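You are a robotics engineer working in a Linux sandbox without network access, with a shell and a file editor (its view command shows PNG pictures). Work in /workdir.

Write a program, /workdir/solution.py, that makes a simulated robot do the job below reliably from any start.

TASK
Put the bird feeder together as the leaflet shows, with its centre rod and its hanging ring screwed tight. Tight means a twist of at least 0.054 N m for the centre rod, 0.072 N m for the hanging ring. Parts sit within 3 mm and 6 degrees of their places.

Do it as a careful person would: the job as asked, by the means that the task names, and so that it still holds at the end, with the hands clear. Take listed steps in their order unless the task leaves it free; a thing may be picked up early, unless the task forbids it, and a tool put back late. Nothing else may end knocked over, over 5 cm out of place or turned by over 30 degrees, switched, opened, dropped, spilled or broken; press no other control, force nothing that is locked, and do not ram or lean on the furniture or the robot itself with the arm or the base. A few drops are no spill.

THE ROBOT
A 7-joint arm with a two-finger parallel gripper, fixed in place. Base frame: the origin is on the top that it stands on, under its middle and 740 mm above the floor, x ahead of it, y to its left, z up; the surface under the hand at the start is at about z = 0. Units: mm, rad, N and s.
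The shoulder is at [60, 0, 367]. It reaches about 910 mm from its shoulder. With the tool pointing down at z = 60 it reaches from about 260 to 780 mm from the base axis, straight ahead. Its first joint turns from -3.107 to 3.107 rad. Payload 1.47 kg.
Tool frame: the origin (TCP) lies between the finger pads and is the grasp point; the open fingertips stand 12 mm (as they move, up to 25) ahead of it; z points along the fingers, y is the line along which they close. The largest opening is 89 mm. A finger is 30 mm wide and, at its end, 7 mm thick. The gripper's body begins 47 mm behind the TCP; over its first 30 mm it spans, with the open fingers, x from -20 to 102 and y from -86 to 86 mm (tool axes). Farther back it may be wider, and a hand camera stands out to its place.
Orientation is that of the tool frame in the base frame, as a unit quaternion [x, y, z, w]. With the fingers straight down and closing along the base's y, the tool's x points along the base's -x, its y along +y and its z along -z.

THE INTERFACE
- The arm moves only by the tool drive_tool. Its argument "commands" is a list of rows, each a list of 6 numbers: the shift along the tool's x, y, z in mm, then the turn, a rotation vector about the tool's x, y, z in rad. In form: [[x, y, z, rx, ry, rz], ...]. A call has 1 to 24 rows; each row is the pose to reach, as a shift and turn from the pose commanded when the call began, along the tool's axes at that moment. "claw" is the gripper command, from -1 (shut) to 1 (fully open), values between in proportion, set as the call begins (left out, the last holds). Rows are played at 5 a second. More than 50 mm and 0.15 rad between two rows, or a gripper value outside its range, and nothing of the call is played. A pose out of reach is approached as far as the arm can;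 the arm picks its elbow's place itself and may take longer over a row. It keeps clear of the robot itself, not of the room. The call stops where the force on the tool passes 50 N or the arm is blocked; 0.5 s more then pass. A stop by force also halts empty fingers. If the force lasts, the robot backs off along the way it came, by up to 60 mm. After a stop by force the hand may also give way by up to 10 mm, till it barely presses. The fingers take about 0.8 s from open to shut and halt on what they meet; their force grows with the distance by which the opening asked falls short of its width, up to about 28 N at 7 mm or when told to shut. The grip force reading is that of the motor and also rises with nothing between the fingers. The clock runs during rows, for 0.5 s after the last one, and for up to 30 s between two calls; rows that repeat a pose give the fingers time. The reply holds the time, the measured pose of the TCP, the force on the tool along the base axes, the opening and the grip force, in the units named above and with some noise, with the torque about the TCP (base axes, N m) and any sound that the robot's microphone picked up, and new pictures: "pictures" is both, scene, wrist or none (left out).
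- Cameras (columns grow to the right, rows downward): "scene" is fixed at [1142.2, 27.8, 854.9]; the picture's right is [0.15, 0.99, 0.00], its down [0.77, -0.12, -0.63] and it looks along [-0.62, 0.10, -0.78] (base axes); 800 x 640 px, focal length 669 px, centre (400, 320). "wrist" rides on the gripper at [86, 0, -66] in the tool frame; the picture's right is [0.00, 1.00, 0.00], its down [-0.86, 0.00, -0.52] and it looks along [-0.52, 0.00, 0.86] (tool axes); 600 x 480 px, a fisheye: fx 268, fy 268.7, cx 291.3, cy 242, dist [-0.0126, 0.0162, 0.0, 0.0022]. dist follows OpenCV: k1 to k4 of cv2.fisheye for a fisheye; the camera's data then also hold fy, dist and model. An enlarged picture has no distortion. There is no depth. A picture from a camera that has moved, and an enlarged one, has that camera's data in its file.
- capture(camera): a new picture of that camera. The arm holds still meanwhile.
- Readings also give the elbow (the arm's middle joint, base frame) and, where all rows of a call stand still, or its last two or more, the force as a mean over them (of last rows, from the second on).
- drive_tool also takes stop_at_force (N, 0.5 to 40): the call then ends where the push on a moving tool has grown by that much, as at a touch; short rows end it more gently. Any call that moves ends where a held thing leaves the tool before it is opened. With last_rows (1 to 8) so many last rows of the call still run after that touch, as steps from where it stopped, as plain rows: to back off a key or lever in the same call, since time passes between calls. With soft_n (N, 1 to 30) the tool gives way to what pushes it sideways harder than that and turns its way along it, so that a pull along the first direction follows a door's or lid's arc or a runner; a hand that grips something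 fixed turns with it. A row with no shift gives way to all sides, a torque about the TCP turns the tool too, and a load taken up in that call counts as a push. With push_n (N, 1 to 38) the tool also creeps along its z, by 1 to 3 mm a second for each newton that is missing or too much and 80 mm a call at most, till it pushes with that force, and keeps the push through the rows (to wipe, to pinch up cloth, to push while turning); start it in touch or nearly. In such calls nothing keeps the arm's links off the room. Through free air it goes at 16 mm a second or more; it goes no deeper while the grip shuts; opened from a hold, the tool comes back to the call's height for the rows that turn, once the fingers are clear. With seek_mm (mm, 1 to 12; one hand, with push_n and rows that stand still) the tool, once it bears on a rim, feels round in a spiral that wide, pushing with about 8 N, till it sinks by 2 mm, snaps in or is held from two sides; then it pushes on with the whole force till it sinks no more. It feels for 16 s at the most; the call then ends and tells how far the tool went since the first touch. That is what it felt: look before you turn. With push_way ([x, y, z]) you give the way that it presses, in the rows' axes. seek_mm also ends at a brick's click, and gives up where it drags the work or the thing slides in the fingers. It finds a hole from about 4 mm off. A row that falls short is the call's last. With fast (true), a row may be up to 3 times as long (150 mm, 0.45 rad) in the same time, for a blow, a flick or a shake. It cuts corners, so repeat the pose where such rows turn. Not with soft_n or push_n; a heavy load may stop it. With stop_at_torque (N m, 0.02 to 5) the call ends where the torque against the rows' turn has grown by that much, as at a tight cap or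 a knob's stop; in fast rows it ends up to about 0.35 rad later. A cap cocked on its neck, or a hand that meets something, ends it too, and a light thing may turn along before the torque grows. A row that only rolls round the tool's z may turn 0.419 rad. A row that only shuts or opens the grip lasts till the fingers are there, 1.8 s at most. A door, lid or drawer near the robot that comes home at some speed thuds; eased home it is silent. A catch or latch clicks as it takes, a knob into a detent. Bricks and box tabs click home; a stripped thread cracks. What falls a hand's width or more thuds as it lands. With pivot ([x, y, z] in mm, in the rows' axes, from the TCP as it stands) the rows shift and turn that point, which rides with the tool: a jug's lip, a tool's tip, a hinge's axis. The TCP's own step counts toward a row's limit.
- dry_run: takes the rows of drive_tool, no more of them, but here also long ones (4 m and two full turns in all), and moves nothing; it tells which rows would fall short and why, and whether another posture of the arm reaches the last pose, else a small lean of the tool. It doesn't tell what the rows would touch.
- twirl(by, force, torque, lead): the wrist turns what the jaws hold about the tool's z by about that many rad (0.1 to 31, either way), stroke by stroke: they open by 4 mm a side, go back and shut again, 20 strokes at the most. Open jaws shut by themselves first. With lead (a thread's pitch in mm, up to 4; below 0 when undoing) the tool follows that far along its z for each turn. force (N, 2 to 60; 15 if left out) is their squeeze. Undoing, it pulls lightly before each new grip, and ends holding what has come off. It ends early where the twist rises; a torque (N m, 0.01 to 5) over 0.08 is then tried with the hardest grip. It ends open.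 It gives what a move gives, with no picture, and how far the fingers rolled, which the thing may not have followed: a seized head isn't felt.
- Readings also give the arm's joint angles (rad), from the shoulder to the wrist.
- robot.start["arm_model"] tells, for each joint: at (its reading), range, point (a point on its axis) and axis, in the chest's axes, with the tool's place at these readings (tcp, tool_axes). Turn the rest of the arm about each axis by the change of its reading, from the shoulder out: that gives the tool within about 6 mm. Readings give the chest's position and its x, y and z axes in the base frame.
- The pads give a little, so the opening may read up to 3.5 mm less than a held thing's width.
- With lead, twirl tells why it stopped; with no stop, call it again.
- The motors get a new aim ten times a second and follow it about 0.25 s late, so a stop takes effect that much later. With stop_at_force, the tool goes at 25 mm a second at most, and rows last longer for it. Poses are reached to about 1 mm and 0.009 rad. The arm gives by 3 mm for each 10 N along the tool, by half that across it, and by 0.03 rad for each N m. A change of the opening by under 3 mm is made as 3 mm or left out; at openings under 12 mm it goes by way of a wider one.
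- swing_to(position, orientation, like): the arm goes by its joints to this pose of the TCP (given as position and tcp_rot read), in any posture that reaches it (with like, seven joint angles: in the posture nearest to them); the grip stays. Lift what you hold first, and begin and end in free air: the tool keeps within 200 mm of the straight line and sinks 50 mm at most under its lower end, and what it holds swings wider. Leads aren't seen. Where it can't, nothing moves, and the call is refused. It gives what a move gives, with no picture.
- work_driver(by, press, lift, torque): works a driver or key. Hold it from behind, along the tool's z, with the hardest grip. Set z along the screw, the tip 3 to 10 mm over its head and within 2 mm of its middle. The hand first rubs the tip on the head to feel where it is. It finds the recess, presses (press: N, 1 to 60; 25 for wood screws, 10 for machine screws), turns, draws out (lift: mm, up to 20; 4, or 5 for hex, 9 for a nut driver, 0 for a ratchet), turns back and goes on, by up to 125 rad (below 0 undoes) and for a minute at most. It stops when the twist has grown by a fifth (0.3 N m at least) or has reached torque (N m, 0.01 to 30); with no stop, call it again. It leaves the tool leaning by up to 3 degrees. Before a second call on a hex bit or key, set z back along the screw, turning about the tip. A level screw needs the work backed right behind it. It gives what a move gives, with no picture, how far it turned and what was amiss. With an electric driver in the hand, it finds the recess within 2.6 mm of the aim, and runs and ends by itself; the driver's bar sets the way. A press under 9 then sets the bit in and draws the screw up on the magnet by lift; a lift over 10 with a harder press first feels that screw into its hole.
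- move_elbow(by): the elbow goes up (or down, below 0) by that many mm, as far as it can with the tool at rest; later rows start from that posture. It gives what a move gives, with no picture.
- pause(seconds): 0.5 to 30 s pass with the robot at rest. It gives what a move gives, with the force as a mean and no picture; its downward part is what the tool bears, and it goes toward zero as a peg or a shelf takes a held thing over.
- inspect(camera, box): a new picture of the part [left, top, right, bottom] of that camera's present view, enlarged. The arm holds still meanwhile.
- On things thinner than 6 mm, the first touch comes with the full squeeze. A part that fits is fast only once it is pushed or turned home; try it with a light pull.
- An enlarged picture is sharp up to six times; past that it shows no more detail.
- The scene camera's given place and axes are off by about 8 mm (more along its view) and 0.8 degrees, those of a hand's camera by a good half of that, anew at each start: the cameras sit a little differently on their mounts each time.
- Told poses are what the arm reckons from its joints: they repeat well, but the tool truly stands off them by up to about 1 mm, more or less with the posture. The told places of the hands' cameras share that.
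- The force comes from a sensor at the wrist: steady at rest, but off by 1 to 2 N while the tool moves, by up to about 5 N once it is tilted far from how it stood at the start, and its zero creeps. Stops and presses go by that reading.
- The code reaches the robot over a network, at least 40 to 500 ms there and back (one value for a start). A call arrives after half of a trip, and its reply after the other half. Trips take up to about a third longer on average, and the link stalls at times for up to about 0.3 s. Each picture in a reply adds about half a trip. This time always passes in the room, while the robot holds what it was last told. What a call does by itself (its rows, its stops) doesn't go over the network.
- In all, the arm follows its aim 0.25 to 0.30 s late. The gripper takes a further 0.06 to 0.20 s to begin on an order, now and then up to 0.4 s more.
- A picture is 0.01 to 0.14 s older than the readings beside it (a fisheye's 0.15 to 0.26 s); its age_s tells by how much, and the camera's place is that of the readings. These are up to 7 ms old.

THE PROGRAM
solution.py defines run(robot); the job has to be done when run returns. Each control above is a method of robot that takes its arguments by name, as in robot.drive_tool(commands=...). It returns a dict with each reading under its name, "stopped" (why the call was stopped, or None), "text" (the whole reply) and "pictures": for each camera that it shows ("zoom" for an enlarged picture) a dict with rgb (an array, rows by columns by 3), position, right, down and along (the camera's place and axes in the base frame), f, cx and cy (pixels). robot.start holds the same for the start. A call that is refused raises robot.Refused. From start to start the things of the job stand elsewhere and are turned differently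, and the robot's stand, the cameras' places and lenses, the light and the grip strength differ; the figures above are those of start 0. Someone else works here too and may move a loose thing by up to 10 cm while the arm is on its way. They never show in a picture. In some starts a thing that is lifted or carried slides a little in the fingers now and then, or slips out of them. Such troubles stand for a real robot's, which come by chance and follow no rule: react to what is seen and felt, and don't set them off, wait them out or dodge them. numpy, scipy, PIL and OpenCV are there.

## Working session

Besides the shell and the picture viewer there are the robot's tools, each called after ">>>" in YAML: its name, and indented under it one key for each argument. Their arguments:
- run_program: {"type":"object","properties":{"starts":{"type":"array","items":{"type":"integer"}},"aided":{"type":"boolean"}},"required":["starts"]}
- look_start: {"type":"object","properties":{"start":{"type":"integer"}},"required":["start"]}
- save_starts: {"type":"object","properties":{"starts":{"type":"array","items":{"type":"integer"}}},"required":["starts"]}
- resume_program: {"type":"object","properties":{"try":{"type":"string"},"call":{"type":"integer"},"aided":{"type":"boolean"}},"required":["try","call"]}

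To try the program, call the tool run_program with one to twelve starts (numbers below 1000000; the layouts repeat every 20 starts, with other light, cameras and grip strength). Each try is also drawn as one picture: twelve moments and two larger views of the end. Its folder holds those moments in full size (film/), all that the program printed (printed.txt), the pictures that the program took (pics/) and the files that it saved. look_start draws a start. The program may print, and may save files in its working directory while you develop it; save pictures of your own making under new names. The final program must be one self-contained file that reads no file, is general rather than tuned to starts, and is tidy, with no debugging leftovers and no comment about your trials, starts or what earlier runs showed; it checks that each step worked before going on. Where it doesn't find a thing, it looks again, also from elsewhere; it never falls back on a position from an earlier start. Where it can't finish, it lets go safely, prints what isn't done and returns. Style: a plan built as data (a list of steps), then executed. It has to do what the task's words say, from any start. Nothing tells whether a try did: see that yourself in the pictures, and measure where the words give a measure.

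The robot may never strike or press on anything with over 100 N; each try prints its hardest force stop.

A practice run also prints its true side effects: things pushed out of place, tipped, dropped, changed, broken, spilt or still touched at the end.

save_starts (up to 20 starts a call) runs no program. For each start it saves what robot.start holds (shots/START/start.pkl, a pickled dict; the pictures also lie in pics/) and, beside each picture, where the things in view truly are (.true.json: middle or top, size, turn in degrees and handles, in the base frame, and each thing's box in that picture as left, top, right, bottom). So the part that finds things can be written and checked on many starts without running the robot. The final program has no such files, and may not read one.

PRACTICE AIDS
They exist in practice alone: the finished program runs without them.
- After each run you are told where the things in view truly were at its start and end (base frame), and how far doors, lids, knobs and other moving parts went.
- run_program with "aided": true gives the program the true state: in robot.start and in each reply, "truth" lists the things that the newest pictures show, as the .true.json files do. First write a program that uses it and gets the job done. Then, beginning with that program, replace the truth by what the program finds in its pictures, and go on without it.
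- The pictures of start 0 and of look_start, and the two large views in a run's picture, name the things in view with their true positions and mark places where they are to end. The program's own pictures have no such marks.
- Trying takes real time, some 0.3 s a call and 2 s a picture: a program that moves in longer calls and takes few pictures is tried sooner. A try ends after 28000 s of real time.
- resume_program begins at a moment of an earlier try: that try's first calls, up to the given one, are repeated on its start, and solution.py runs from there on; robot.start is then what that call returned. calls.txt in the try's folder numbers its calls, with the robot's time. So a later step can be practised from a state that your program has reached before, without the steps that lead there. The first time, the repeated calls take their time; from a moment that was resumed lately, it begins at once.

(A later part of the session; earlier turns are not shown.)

>>> run_program:
  starts: [1023,1025,1040,1041,1044,1026,1028,1049,1030,1051,1033,1034]
  aided: false

```text
start 1023: the program ran to its end; ended at 1189 s after 572 calls; force stops 0; side effects: none; picture: runs/041_start1023/film.png
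truly, at the start (base frame, mm): feeder base middle [571.0, 108.0, 13.0], turned 132.0 degrees; seed cone middle [801.0, 42.0, 21.0], turned 128.0 degrees; grooved post middle [502.0, 325.0, 54.0], turned 135.0 degrees; clear pane middle [231.0, 292.0, 44.0], turned 135.0 degrees; perch middle [329.0, 195.0, 25.0], turned 135.0 degrees; grooved post middle [468.0, 359.0, 54.0], turned 135.0 degrees; clear pane middle [264.0, 325.0, 44.0], turned 135.0 degrees; perch middle [362.0, 228.0, 25.0], turned 135.0 degrees; grooved post middle [434.0, 393.0, 54.0], turned 135.0 degrees; clear pane middle [298.0, 359.0, 44.0], turned 135.0 degrees; perch middle [395.0, 261.0, 25.0], turned 135.0 degrees; grooved post middle [400.0, 427.0, 54.0], turned 135.0 degrees; clear pane middle [331.0, 392.0, 44.0], turned 135.0 degrees; perch middle [428.0, 294.0, 25.0], turned 135.0 degrees; top frame middle [878.0, -65.0, 16.0], turned 128.0 degrees; copper roof middle [701.0, -74.0, 24.0], turned 128.0 degrees
truly, at the end (base frame, mm): feeder base middle [573.0, 104.0, 13.0], turned 127.0 degrees; grooved post middle [580.0, 160.0, 58.0], turned 127.0 degrees; clear pane middle [605.0, 128.0, 66.0], turned -53.0 degrees; perch middle [639.0, 154.0, 29.0], turned 127.0 degrees; grooved post middle [565.0, 48.0, 58.0], turned 127.0 degrees; clear pane middle [597.0, 73.0, 66.0], turned 37.0 degrees; perch middle [507.0, 54.0, 29.0], turned -53.0 degrees; grooved post middle [517.0, 112.0, 58.0], turned 127.0 degrees; perch middle [623.0, 38.0, 29.0], turned 37.0 degrees; grooved post middle [629.0, 97.0, 58.0], turned 127.0 degrees; clear pane middle [549.0, 136.0, 66.0], turned 38.0 degrees; perch middle [522.0, 170.0, 29.0], turned -143.0 degrees; top frame middle [573.0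, 104.0, 112.0], turned 37.0 degrees; copper roof middle [573.0, 104.0, 136.0], turned 142.0 degrees; rain washer middle [573.0, 104.0, 159.0], turned 151.0 degrees; hanging ring middle [573.0, 104.0, 185.0], turned 73.0 degrees
the feeder is complete

start 1025: the program ran to its end; ended at 1477 s after 650 calls; force stops 0; side effects: none; picture: runs/041_start1025/film.png
truly, at the start (base frame, mm): feeder base middle [426.0, 63.0, 13.0], turned 38.0 degrees; seed cone middle [382.0, -157.0, 21.0], turned 46.0 degrees; grooved post middle [679.0, 134.0, 54.0], turned 45.0 degrees; clear pane middle [646.0, 405.0, 44.0], turned 45.0 degrees; perch middle [569.0, 434.0, 5.0], turned -124.0 degrees; grooved post middle [713.0, 168.0, 54.0], turned 45.0 degrees; clear pane middle [679.0, 372.0, 44.0], turned 45.0 degrees; perch middle [581.0, 274.0, 25.0], turned 45.0 degrees; grooved post middle [747.0, 202.0, 54.0], turned 45.0 degrees; clear pane middle [712.0, 339.0, 44.0], turned 45.0 degrees; perch middle [614.0, 241.0, 25.0], turned 45.0 degrees; grooved post middle [781.0, 236.0, 54.0], turned 45.0 degrees; clear pane middle [745.0, 305.0, 44.0], turned 45.0 degrees; perch middle [648.0, 208.0, 25.0], turned 45.0 degrees; top frame middle [287.0, -249.0, 16.0], turned 46.0 degrees; copper roof middle [254.0, -75.0, 24.0], turned 46.0 degrees
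truly, at the end (base frame, mm): feeder base middle [427.0, 62.0, 13.0], turned 38.0 degrees; seed cone middle [427.0, 62.0, 25.0], turned 79.0 degrees; grooved post middle [434.0, 118.0, 58.0], turned 38.0 degrees; clear pane middle [459.0, 86.0, 66.0], turned -53.0 degrees; perch middle [493.0, 112.0, 29.0], turned 128.0 degrees; grooved post middle [419.0, 5.0, 58.0], turned 38.0 degrees; perch middle [361.0, 11.0, 29.0], turned -52.0 degrees; grooved post middle [371.0, 69.0, 58.0], turned 38.0 degrees; clear pane middle [452.0, 30.0, 66.0], turned 38.0 degrees; perch middle [477.0, -4.0, 29.0], turned 38.0 degrees; grooved post middle [483.0, 54.0, 58.0], turned 128.0 degrees; clear pane middle [403.0, 94.0, 66.0], turned 38.0 degrees; perch middle [376.0, 127.0, 29.0], turned 37.0 degrees; top frame middle [427.0, 62.0, 112.0], turned 128.0 degrees; copper roof middle [427.0, 61.0, 136.0], turned 83.0 degrees; rain washer middle [427.0, 62.0, 159.0], turned 119.0 degrees
the feeder is complete

start 1040: the program ran to its end; ended at 1289 s after 576 calls; force stops 0; side effects: none; picture: runs/041_start1040/film.png
truly, at the start (base frame, mm): feeder base middle [503.0, 42.0, 13.0], turned 139.0 degrees; seed cone middle [729.0, -30.0, 21.0], turned 133.0 degrees; grooved post middle [431.0, 255.0, 54.0], turned 135.0 degrees; clear pane middle [160.0, 221.0, 44.0], turned 135.0 degrees; perch middle [258.0, 124.0, 25.0], turned 135.0 degrees; grooved post middle [397.0, 289.0, 54.0], turned 135.0 degrees; clear pane middle [194.0, 255.0, 44.0], turned 135.0 degrees; perch middle [291.0, 157.0, 25.0], turned 135.0 degrees; grooved post middle [363.0, 323.0, 54.0], turned 135.0 degrees; clear pane middle [227.0, 288.0, 44.0], turned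 135.0 degrees; perch middle [325.0, 190.0, 25.0], turned 135.0 degrees; grooved post middle [329.0, 356.0, 54.0], turned 135.0 degrees; clear pane middle [260.0, 321.0, 44.0], turned 135.0 degrees; perch middle [358.0, 224.0, 25.0], turned 135.0 degrees; top frame middle [815.0, -130.0, 16.0], turned 133.0 degrees; copper roof middle [640.0, -154.0, 24.0], turned 133.0 degrees
truly, at the end (base frame, mm): feeder base middle [502.0, 41.0, 13.0], turned 134.0 degrees; grooved post middle [503.0, 98.0, 58.0], turned 134.0 degrees; clear pane middle [531.0, 69.0, 66.0], turned 134.0 degrees; perch middle [562.0, 99.0, 29.0], turned 135.0 degrees; perch middle [443.0, -17.0, 29.0], turned -45.0 degrees; grooved post middle [446.0, 41.0, 58.0], turned 135.0 degrees; clear pane middle [474.0, 70.0, 66.0], turned 45.0 degrees; perch middle [444.0, 100.0, 29.0], turned -136.0 degrees; top frame middle [502.0, 40.0, 112.0], turned -135.0 degrees; copper roof middle [503.0, 41.0, 136.0], turned 142.0 degrees; rain washer middle [502.0, 40.0, 159.0], turned -173.0 degrees; hanging ring middle [502.0, 41.0, 185.0], turned 163.0 degrees; pane tray middle [291.0, 253.0, 15.0], turned 135.0 degrees; feeder leaflet middle [348.0, -225.0, 133.0], turned 143.0 degrees
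the feeder is complete

start 1041: the program ran to its end; ended at 1574 s after 718 calls; force stops 0; side effects: none; picture: runs/041_start1041/film.png
truly, at the start (base frame, mm): feeder base middle [578.0, 41.0, 13.0], turned 134.0 degrees; seed cone middle [786.0, -44.0, 21.0], turned 135.0 degrees; grooved post middle [502.0, 255.0, 54.0], turned 135.0 degrees; clear pane middle [231.0, 221.0, 44.0], turned 135.0 degrees; perch middle [329.0, 124.0, 25.0], turned 135.0 degrees; grooved post middle [468.0, 289.0, 54.0], turned 135.0 degrees; clear pane middle [264.0, 255.0, 44.0], turned 135.0 degrees; perch middle [362.0, 157.0, 25.0], turned 135.0 degrees; grooved post middle [404.0, 293.0, 18.0], turned 135.0 degrees; clear pane middle [298.0, 288.0, 44.0], turned 135.0 degrees; perch middle [448.0, 367.0, 13.0], turned -51.0 degrees; grooved post middle [400.0, 356.0, 54.0], turned 135.0 degrees; clear pane middle [331.0, 321.0, 44.0], turned 135.0 degrees; perch middle [428.0, 224.0, 25.0], turned 135.0 degrees; top frame middle [876.0, -141.0, 16.0], turned 135.0 degrees; copper roof middle [701.0, -171.0, 24.0], turned 135.0 degrees
truly, at the end (base frame, mm): feeder base middle [581.0, 36.0, 13.0], turned 127.0 degrees; grooved post middle [588.0, 92.0, 58.0], turned 127.0 degrees; clear pane middle [612.0, 61.0, 66.0], turned -52.0 degrees; perch middle [647.0, 86.0, 29.0], turned 127.0 degrees; perch middle [515.0, -14.0, 29.0], turned -52.0 degrees; grooved post middle [525.0, 44.0, 58.0], turned 37.0 degrees; grooved post middle [637.0, 28.0, 58.0], turned 127.0 degrees; clear pane middle [556.0, 68.0, 66.0], turned 37.0 degrees; perch middle [530.0, 103.0, 29.0], turned -143.0 degrees; top frame middle [581.0, 36.0, 112.0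], turned -143.0 degrees; copper roof middle [581.0, 36.0, 136.0], turned 165.0 degrees; rain washer middle [581.0, 35.0, 159.0], turned 115.0 degrees; hanging ring middle [581.0, 36.0, 185.0], turned 169.0 degrees; pane tray middle [362.0, 253.0, 15.0], turned 135.0 degrees; feeder leaflet middle [413.0, -201.0, 133.0], turned 130.0 degrees
frame: the fingers closed on nothing
the feeder is complete

start 1044: the program ran to its end; ended at 1216 s after 573 calls; force stops 0; side effects: none; picture: runs/041_start1044/film.png
truly, at the start (base frame, mm): feeder base middle [550.0, 34.0, 13.0], turned 132.0 degrees; seed cone middle [716.0, -44.0, 21.0], turned 135.0 degrees; grooved post middle [431.0, 255.0, 54.0], turned 135.0 degrees; clear pane middle [160.0, 221.0, 44.0], turned 135.0 degrees; perch middle [258.0, 124.0, 25.0], turned 135.0 degrees; grooved post middle [397.0, 289.0, 54.0], turned 135.0 degrees; clear pane middle [194.0, 255.0, 44.0], turned 135.0 degrees; perch middle [291.0, 157.0, 25.0], turned 135.0 degrees; grooved post middle [363.0, 323.0, 54.0], turned 135.0 degrees; clear pane middle [227.0, 288.0, 44.0], turned 135.0 degrees; perch middle [237.0, 69.0, 21.0], turned -39.0 degrees; grooved post middle [329.0, 356.0, 54.0], turned 135.0 degrees; clear pane middle [260.0, 321.0, 44.0], turned 135.0 degrees; perch middle [358.0, 224.0, 25.0], turned 135.0 degrees; top frame middle [805.0, -141.0, 16.0], turned 135.0 degrees; copper roof middle [631.0, -171.0, 24.0], turned 135.0 degrees
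truly, at the end (base frame, mm): feeder base middle [550.0, 35.0, 13.0], turned 131.0 degrees; grooved post middle [554.0, 91.0, 58.0], turned 132.0 degrees; clear pane middle [581.0, 61.0, 66.0], turned 131.0 degrees; perch middle [613.0, 89.0, 29.0], turned 132.0 degrees; grooved post middle [547.0, -22.0, 58.0], turned 131.0 degrees; perch middle [488.0, -21.0, 29.0], turned -49.0 degrees; clear pane middle [577.0, 5.0, 66.0], turned 42.0 degrees; perch middle [605.0, -28.0, 29.0], turned -139.0 degrees; grooved post middle [607.0, 31.0, 58.0], turned 132.0 degrees; clear pane middle [524.0, 64.0, 66.0], turned 42.0 degrees; perch middle [496.0, 97.0, 29.0], turned -139.0 degrees; top frame middle [551.0, 35.0, 112.0], turned 131.0 degrees; copper roof middle [551.0, 35.0, 136.0], turned 161.0 degrees; rain washer middle [550.0, 35.0, 159.0], turned -39.0 degrees; hanging ring middle [550.0, 35.0, 185.0], turned 84.0 degrees; pane tray middle [291.0, 253.0, 15.0], turned 135.0 degrees
the feeder is complete

start 1026: the program ran to its end; ended at 2359 s after 840 calls; force stops 0; side effects: none; picture: runs/041_start1026/film.png
truly, at the start (base frame, mm): feeder base middle [594.0, 37.0, 13.0], turned 132.0 degrees; seed cone middle [786.0, -44.0, 21.0], turned 135.0 degrees; grooved post middle [488.0, 245.0, 54.0], turned 131.0 degrees; clear pane middle [215.0, 232.0, 44.0], turned 131.0 degrees; perch middle [305.0, 128.0, 25.0], turned 131.0 degrees; grooved post middle [457.0, 281.0, 54.0], turned 131.0 degrees; clear pane middle [251.0, 263.0, 44.0], turned 131.0 degrees; perch middle [341.0, 158.0, 25.0], turned 131.0 degrees; grooved post middle [425.0, 318.0, 54.0], turned 131.0 degrees; clear pane middle [287.0, 294.0, 44.0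], turned 131.0 degrees; perch middle [376.0, 189.0, 25.0], turned 131.0 degrees; grooved post middle [394.0, 354.0, 54.0], turned 131.0 degrees; clear pane middle [322.0, 324.0, 44.0], turned 131.0 degrees; perch middle [412.0, 219.0, 25.0], turned 131.0 degrees; top frame middle [876.0, -141.0, 16.0], turned 135.0 degrees; copper roof middle [701.0, -171.0, 24.0], turned 135.0 degrees
truly, at the end (base frame, mm): feeder base middle [595.0, 37.0, 13.0], turned 132.0 degrees; grooved post middle [598.0, 94.0, 58.0], turned 132.0 degrees; clear pane middle [625.0, 64.0, 66.0], turned -48.0 degrees; perch middle [657.0, 92.0, 29.0], turned 132.0 degrees; grooved post middle [592.0, -19.0, 58.0], turned 132.0 degrees; perch middle [533.0, -19.0, 29.0], turned -48.0 degrees; grooved post middle [538.0, 40.0, 58.0], turned 132.0 degrees; clear pane middle [622.0, 7.0, 66.0], turned 42.0 degrees; perch middle [650.0, -24.0, 29.0], turned 42.0 degrees; grooved post middle [651.0, 34.0, 58.0], turned 132.0 degrees; clear pane middle [568.0, 67.0, 66.0], turned 42.0 degrees; perch middle [539.0, 99.0, 29.0], turned -138.0 degrees; top frame middle [595.0, 37.0, 112.0], turned -138.0 degrees; copper roof middle [596.0, 37.0, 136.0], turned 154.0 degrees; rain washer middle [595.0, 37.0, 159.0], turned 124.0 degrees; centre rod middle [595.0, 37.0, 94.0], turned 72.0 degrees
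roof: the part slipped out of the fingers
ring: the part slipped out of the fingers
ring: no grip is in reach
ring: no grip is in reach
ring: no grip is in reach
ring: the part was not found
ring: no grip is in reach
ring: no grip is in reach
ring: no grip is in reach
ring: the part is not where it was seen
ring: the part was not found
ring: no grip is in reach
ring: no grip is in reach
stopped: the ring could not be fitted
not done: ring

start 1028: the program ran to its end; ended at 1387 s after 631 calls; force stops 0; side effects: none; picture: runs/041_start1028/film.png
truly, at the start (base frame, mm): feeder base middle [553.0, 12.0, 13.0], turned 134.0 degrees; seed cone middle [787.0, -32.0, 21.0], turned 137.0 degrees; grooved post middle [502.0, 255.0, 54.0], turned 135.0 degrees; clear pane middle [231.0, 221.0, 44.0], turned 135.0 degrees; perch middle [329.0, 124.0, 25.0], turned 135.0 degrees; grooved post middle [468.0, 289.0, 54.0], turned 135.0 degrees; clear pane middle [264.0, 255.0, 44.0], turned 135.0 degrees; perch middle [362.0, 157.0, 25.0], turned 135.0 degrees; grooved post middle [434.0, 323.0, 54.0], turned 135.0 degrees; clear pane middle [298.0, 288.0, 44.0], turned 135.0 degrees; perch middle [224.0, 104.0, 5.0], turned 131.0 degrees; grooved post middle [400.0, 356.0, 54.0], turned 135.0 degrees; clear pane middle [331.0, 321.0, 44.0], turned 135.0 degrees; perch middle [428.0, 224.0, 25.0], turned 135.0 degrees; top frame middle [881.0, -125.0, 16.0], turned 137.0 degrees; copper roof middle [708.0, -162.0, 24.0], turned 137.0 degrees
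truly, at the end (base frame, mm): feeder base middle [554.0, 13.0, 13.0], turned 133.0 degrees; grooved post middle [557.0, 69.0, 58.0], turned 133.0 degrees; clear pane middle [584.0, 40.0, 66.0], turned -48.0 degrees; perch middle [615.0, 69.0, 29.0], turned 133.0 degrees; grooved post middle [552.0, -44.0, 58.0], turned 42.0 degrees; perch middle [494.0, -44.0, 29.0], turned -47.0 degrees; clear pane middle [581.0, -17.0, 66.0], turned 43.0 degrees; perch middle [610.0, -48.0, 29.0], turned -138.0 degrees; grooved post middle [611.0, 10.0, 58.0], turned 133.0 degrees; clear pane middle [528.0, 42.0, 66.0], turned 42.0 degrees; perch middle [498.0, 74.0, 29.0], turned -137.0 degrees; top frame middle [555.0, 13.0, 112.0], turned -138.0 degrees; copper roof middle [555.0, 13.0, 136.0], turned 156.0 degrees; rain washer middle [554.0, 13.0, 159.0], turned -161.0 degrees; hanging ring middle [554.0, 13.0, 185.0], turned 176.0 degrees; pane tray middle [362.0, 253.0, 15.0], turned 135.0 degrees
the feeder is complete

start 1049: the program ran to its end; ended at 1255 s after 592 calls; force stops 0; side effects: none; picture: runs/041_start1049/film.png
truly, at the start (base frame, mm): feeder base middle [419.0, 65.0, 13.0], turned 43.0 degrees; seed cone middle [381.0, -156.0, 21.0], turned 46.0 degrees; grooved post middle [679.0, 134.0, 54.0], turned 45.0 degrees; clear pane middle [646.0, 405.0, 44.0], turned 45.0 degrees; perch middle [548.0, 308.0, 25.0], turned 45.0 degrees; grooved post middle [713.0, 168.0, 54.0], turned 45.0 degrees; clear pane middle [679.0, 372.0, 44.0], turned 45.0 degrees; perch middle [581.0, 274.0, 25.0], turned 45.0 degrees; grooved post middle [747.0, 202.0, 54.0], turned 45.0 degrees; clear pane middle [712.0, 339.0, 44.0],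 turned 45.0 degrees; perch middle [614.0, 241.0, 25.0], turned 45.0 degrees; grooved post middle [781.0, 236.0, 54.0], turned 45.0 degrees; clear pane middle [745.0, 305.0, 44.0], turned 45.0 degrees; perch middle [648.0, 208.0, 25.0], turned 45.0 degrees; top frame middle [286.0, -248.0, 16.0], turned 46.0 degrees; copper roof middle [252.0, -74.0, 24.0], turned 46.0 degrees
truly, at the end (base frame, mm): feeder base middle [422.0, 64.0, 13.0], turned 41.0 degrees; seed cone middle [422.0, 64.0, 25.0], turned 80.0 degrees; grooved post middle [426.0, 120.0, 58.0], turned 41.0 degrees; clear pane middle [452.0, 90.0, 66.0], turned -49.0 degrees; perch middle [485.0, 118.0, 29.0], turned -49.0 degrees; grooved post middle [418.0, 7.0, 58.0], turned 41.0 degrees; perch middle [359.0, 9.0, 29.0], turned -49.0 degrees; clear pane middle [448.0, 34.0, 66.0], turned 42.0 degrees; perch middle [476.0, 1.0, 29.0], turned 41.0 degrees; grooved post middle [478.0, 60.0, 58.0], turned 131.0 degrees; clear pane middle [396.0, 94.0, 66.0], turned 41.0 degrees; perch middle [367.0, 127.0, 29.0], turned 41.0 degrees; top frame middle [421.0, 64.0, 112.0], turned 131.0 degrees; copper roof middle [422.0, 63.0, 136.0], turned 78.0 degrees; rain washer middle [422.0, 64.0, 159.0], turned 111.0 degrees; hanging ring middle [422.0, 64.0, 185.0], turned -11.0 degrees
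the feeder is complete

start 1030: the program ran to its end; ended at 1313 s after 624 calls; force stops 0; side effects: none; picture: runs/041_start1030/film.png
truly, at the start (base frame, mm): feeder base middle [558.0, 88.0, 13.0], turned 130.0 degrees; seed cone middle [800.0, 39.0, 21.0], turned 134.0 degrees; grooved post middle [500.0, 326.0, 54.0], turned 134.0 degrees; clear pane middle [228.0, 298.0, 44.0], turned 134.0 degrees; perch middle [324.0, 198.0, 25.0], turned 134.0 degrees; grooved post middle [466.0, 361.0, 54.0], turned 134.0 degrees; clear pane middle [262.0, 330.0, 44.0], turned 134.0 degrees; perch middle [358.0, 231.0, 25.0], turned 134.0 degrees; grooved post middle [433.0, 395.0, 54.0], turned 134.0 degrees; clear pane middle [296.0, 363.0, 44.0], turned 134.0 degrees; perch middle [392.0, 264.0, 25.0], turned 134.0 degrees; grooved post middle [400.0, 430.0, 54.0], turned 134.0 degrees; clear pane middle [330.0, 396.0, 44.0], turned 134.0 degrees; perch middle [449.0, 435.0, 25.0], turned -40.0 degrees; top frame middle [888.0, -59.0, 16.0], turned 134.0 degrees; copper roof middle [713.0, -87.0, 24.0], turned 134.0 degrees
truly, at the end (base frame, mm): feeder base middle [558.0, 88.0, 13.0], turned 129.0 degrees; grooved post middle [564.0, 145.0, 58.0], turned 130.0 degrees; clear pane middle [589.0, 113.0, 66.0], turned -51.0 degrees; perch middle [622.0, 141.0, 29.0], turned 129.0 degrees; perch middle [494.0, 36.0, 29.0], turned -50.0 degrees; grooved post middle [502.0, 94.0, 58.0], turned 129.0 degrees; perch middle [611.0, 24.0, 29.0], turned 40.0 degrees; grooved post middle [614.0, 83.0, 58.0], turned 130.0 degrees; clear pane middle [533.0, 119.0, 66.0], turned 39.0 degrees; perch middle [505.0, 153.0, 29.0], turned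 40.0 degrees; copper roof middle [558.0, 88.0, 136.0], turned 158.0 degrees; rain washer middle [559.0, 88.0, 159.0], turned -155.0 degrees; hanging ring middle [558.0, 88.0, 185.0], turned 170.0 degrees; feeder leaflet middle [424.0, -134.0, 133.0], turned 129.0 degrees; pane tray middle [360.0, 327.0, 15.0], turned 134.0 degrees
perch 1: the part is not where it was seen
perch 1: the part does not go in
the feeder is complete

start 1051: the program ran to its end; ended at 1255 s after 600 calls; force stops 0; side effects: none; picture: runs/041_start1051/film.png
truly, at the start (base frame, mm): feeder base middle [558.0, 57.0, 13.0], turned 132.0 degrees; seed cone middle [716.0, -44.0, 21.0], turned 135.0 degrees; grooved post middle [431.0, 255.0, 54.0], turned 135.0 degrees; clear pane middle [160.0, 221.0, 44.0], turned 135.0 degrees; perch middle [258.0, 124.0, 25.0], turned 135.0 degrees; grooved post middle [397.0, 289.0, 54.0], turned 135.0 degrees; clear pane middle [194.0, 255.0, 44.0], turned 135.0 degrees; perch middle [181.0, 140.0, 21.0], turned 137.0 degrees; grooved post middle [363.0, 323.0, 54.0], turned 135.0 degrees; clear pane middle [227.0, 288.0, 44.0], turned 135.0 degrees; perch middle [325.0, 190.0, 25.0], turned 135.0 degrees; grooved post middle [329.0, 356.0, 54.0], turned 135.0 degrees; clear pane middle [260.0, 321.0, 44.0], turned 135.0 degrees; perch middle [358.0, 224.0, 25.0], turned 135.0 degrees; top frame middle [805.0, -141.0, 16.0], turned 135.0 degrees; copper roof middle [631.0, -171.0, 24.0], turned 135.0 degrees
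truly, at the end (base frame, mm): feeder base middle [560.0, 58.0, 13.0], turned 130.0 degrees; grooved post middle [564.0, 115.0, 58.0], turned 130.0 degrees; clear pane middle [591.0, 84.0, 66.0], turned 130.0 degrees; perch middle [623.0, 112.0, 29.0], turned 130.0 degrees; grooved post middle [555.0, 2.0, 58.0], turned 130.0 degrees; perch middle [497.0, 5.0, 29.0], turned -49.0 degrees; clear pane middle [586.0, 28.0, 66.0], turned 40.0 degrees; perch middle [614.0, -5.0, 29.0], turned 40.0 degrees; grooved post middle [616.0, 54.0, 58.0], turned 130.0 degrees; clear pane middle [534.0, 89.0, 66.0], turned 40.0 degrees; perch middle [506.0, 122.0, 29.0], turned -140.0 degrees; top frame middle [559.0, 59.0, 112.0], turned 129.0 degrees; copper roof middle [559.0, 58.0, 136.0], turned 160.0 degrees; rain washer middle [559.0, 58.0, 159.0], turned -138.0 degrees; hanging ring middle [560.0, 59.0, 185.0], turned 174.0 degrees; pane tray middle [311.0, 274.0, 15.0], turned 137.0 degrees
perch 4: the part is not where it was seen
frame: the fingers met something on their way
frame: the part is not where it was seen
the feeder is complete

start 1033: the program ran to its end; ended at 2286 s after 998 calls; force stops 0; side effects: none; picture: runs/041_start1033/film.png
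truly, at the start (base frame, mm): feeder base middle [412.0, 70.0, 13.0], turned 43.0 degrees; seed cone middle [383.0, -154.0, 21.0], turned 48.0 degrees; grooved post middle [682.0, 133.0, 54.0], turned 48.0 degrees; clear pane middle [636.0, 401.0, 44.0], turned 48.0 degrees; perch middle [543.0, 299.0, 25.0], turned 48.0 degrees; grooved post middle [715.0, 168.0, 54.0], turned 48.0 degrees; clear pane middle [671.0, 370.0, 44.0], turned 48.0 degrees; perch middle [578.0, 268.0, 25.0], turned 48.0 degrees; grooved post middle [747.0, 203.0, 54.0], turned 48.0 degrees; clear pane middle [706.0, 338.0, 44.0], turned 48.0 degrees; perch middle [613.0, 236.0, 25.0], turned 48.0 degrees; grooved post middle [779.0, 239.0, 54.0], turned 48.0 degrees; clear pane middle [741.0, 307.0, 44.0], turned 48.0 degrees; perch middle [527.0, 321.0, 25.0], turned 47.0 degrees; top frame middle [290.0, -248.0, 16.0], turned 48.0 degrees; copper roof middle [252.0, -75.0, 24.0], turned 48.0 degrees
truly, at the end (base frame, mm): feeder base middle [412.0, 70.0, 13.0], turned 43.0 degrees; grooved post middle [414.0, 127.0, 58.0], turned 43.0 degrees; clear pane middle [441.0, 97.0, 66.0], turned -47.0 degrees; perch middle [472.0, 127.0, 29.0], turned -47.0 degrees; grooved post middle [410.0, 14.0, 58.0], turned 43.0 degrees; clear pane middle [383.0, 43.0, 66.0], turned 133.0 degrees; perch middle [351.0, 14.0, 29.0], turned -47.0 degrees; grooved post middle [355.0, 72.0, 58.0], turned 43.0 degrees; clear pane middle [439.0, 41.0, 66.0], turned 43.0 degrees; perch middle [468.0, 9.0, 29.0], turned 43.0 degrees; grooved post middle [468.0, 68.0, 58.0], turned 133.0 degrees; perch middle [356.0, 131.0, 29.0], turned 43.0 degrees; top frame middle [412.0, 70.0, 112.0], turned 134.0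 degrees; copper roof middle [412.0, 70.0, 136.0], turned 81.0 degrees; rain washer middle [421.0, 34.0, 134.0], turned 127.0 degrees; centre rod middle [412.0, 70.0, 94.0], turned 118.0 degrees
washer: the arm stopped on its way: the held thing left the tool; the commanded pose is now the measured one
washer: the part slipped out of the fingers
washer: the part was not found
washer: the part was not found
washer: the part was not found
washer: the part was not found
washer: the part was not found
washer: the part was not found
washer: the part was not found
washer: the part was not found
washer: the part was not found
washer: the part was not found
washer: the part was not found
washer: the part was not found
washer: the part was not found
washer: the part was not found
washer: the part was not found
washer: the part was not found
washer: the part was not found
washer: the part was not found
washer: the part was not found
washer: the part was not found
washer: the part was not found
stopped: the washer could not be fitted
not done: washer, ring

start 1034: the program ran to its end; ended at 1279 s after 622 calls; force stops 0; side effects: none; picture: runs/041_start1034/film.png
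truly, at the start (base frame, mm): feeder base middle [546.0, 98.0, 13.0], turned 135.0 degrees; seed cone middle [802.0, 43.0, 21.0], turned 127.0 degrees; grooved post middle [502.0, 325.0, 54.0], turned 135.0 degrees; clear pane middle [231.0, 292.0, 44.0], turned 135.0 degrees; perch middle [311.0, 280.0, 25.0], turned -137.0 degrees; grooved post middle [468.0, 359.0, 54.0], turned 135.0 degrees; clear pane middle [264.0, 325.0, 44.0], turned 135.0 degrees; perch middle [276.0, 182.0, 21.0], turned 126.0 degrees; grooved post middle [434.0, 393.0, 54.0], turned 135.0 degrees; clear pane middle [298.0, 359.0, 44.0], turned 135.0 degrees; perch middle [484.0, 400.0, 25.0], turned 137.0 degrees; grooved post middle [400.0, 427.0, 54.0], turned 135.0 degrees; clear pane middle [331.0, 392.0, 44.0], turned 135.0 degrees; perch middle [428.0, 294.0, 25.0], turned 135.0 degrees; top frame middle [877.0, -65.0, 16.0], turned 127.0 degrees; copper roof middle [700.0, -72.0, 24.0], turned 127.0 degrees
truly, at the end (base frame, mm): feeder base middle [546.0, 98.0, 13.0], turned 135.0 degrees; seed cone middle [547.0, 98.0, 25.0], turned 53.0 degrees; grooved post middle [547.0, 154.0, 58.0], turned 134.0 degrees; clear pane middle [575.0, 125.0, 66.0], turned -45.0 degrees; perch middle [488.0, 39.0, 29.0], turned 135.0 degrees; perch middle [605.0, 156.0, 29.0], turned 135.0 degrees; grooved post middle [490.0, 98.0, 58.0], turned 135.0 degrees; grooved post middle [603.0, 97.0, 58.0], turned 135.0 degrees; clear pane middle [519.0, 126.0, 66.0], turned 45.0 degrees; perch middle [488.0, 156.0, 29.0], turned -135.0 degrees; top frame middle [547.0, 97.0, 112.0], turned 45.0 degrees; copper roof middle [547.0, 98.0, 136.0], turned 152.0 degrees; rain washer middle [547.0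, 97.0, 159.0], turned 151.0 degrees; hanging ring middle [546.0, 98.0, 185.0], turned 167.0 degrees; pane tray middle [362.0, 324.0, 15.0], turned 135.0 degrees; feeder leaflet middle [404.0, -134.0, 133.0], turned 134.0 degrees
perch 2: the part does not go in
the feeder is complete
```

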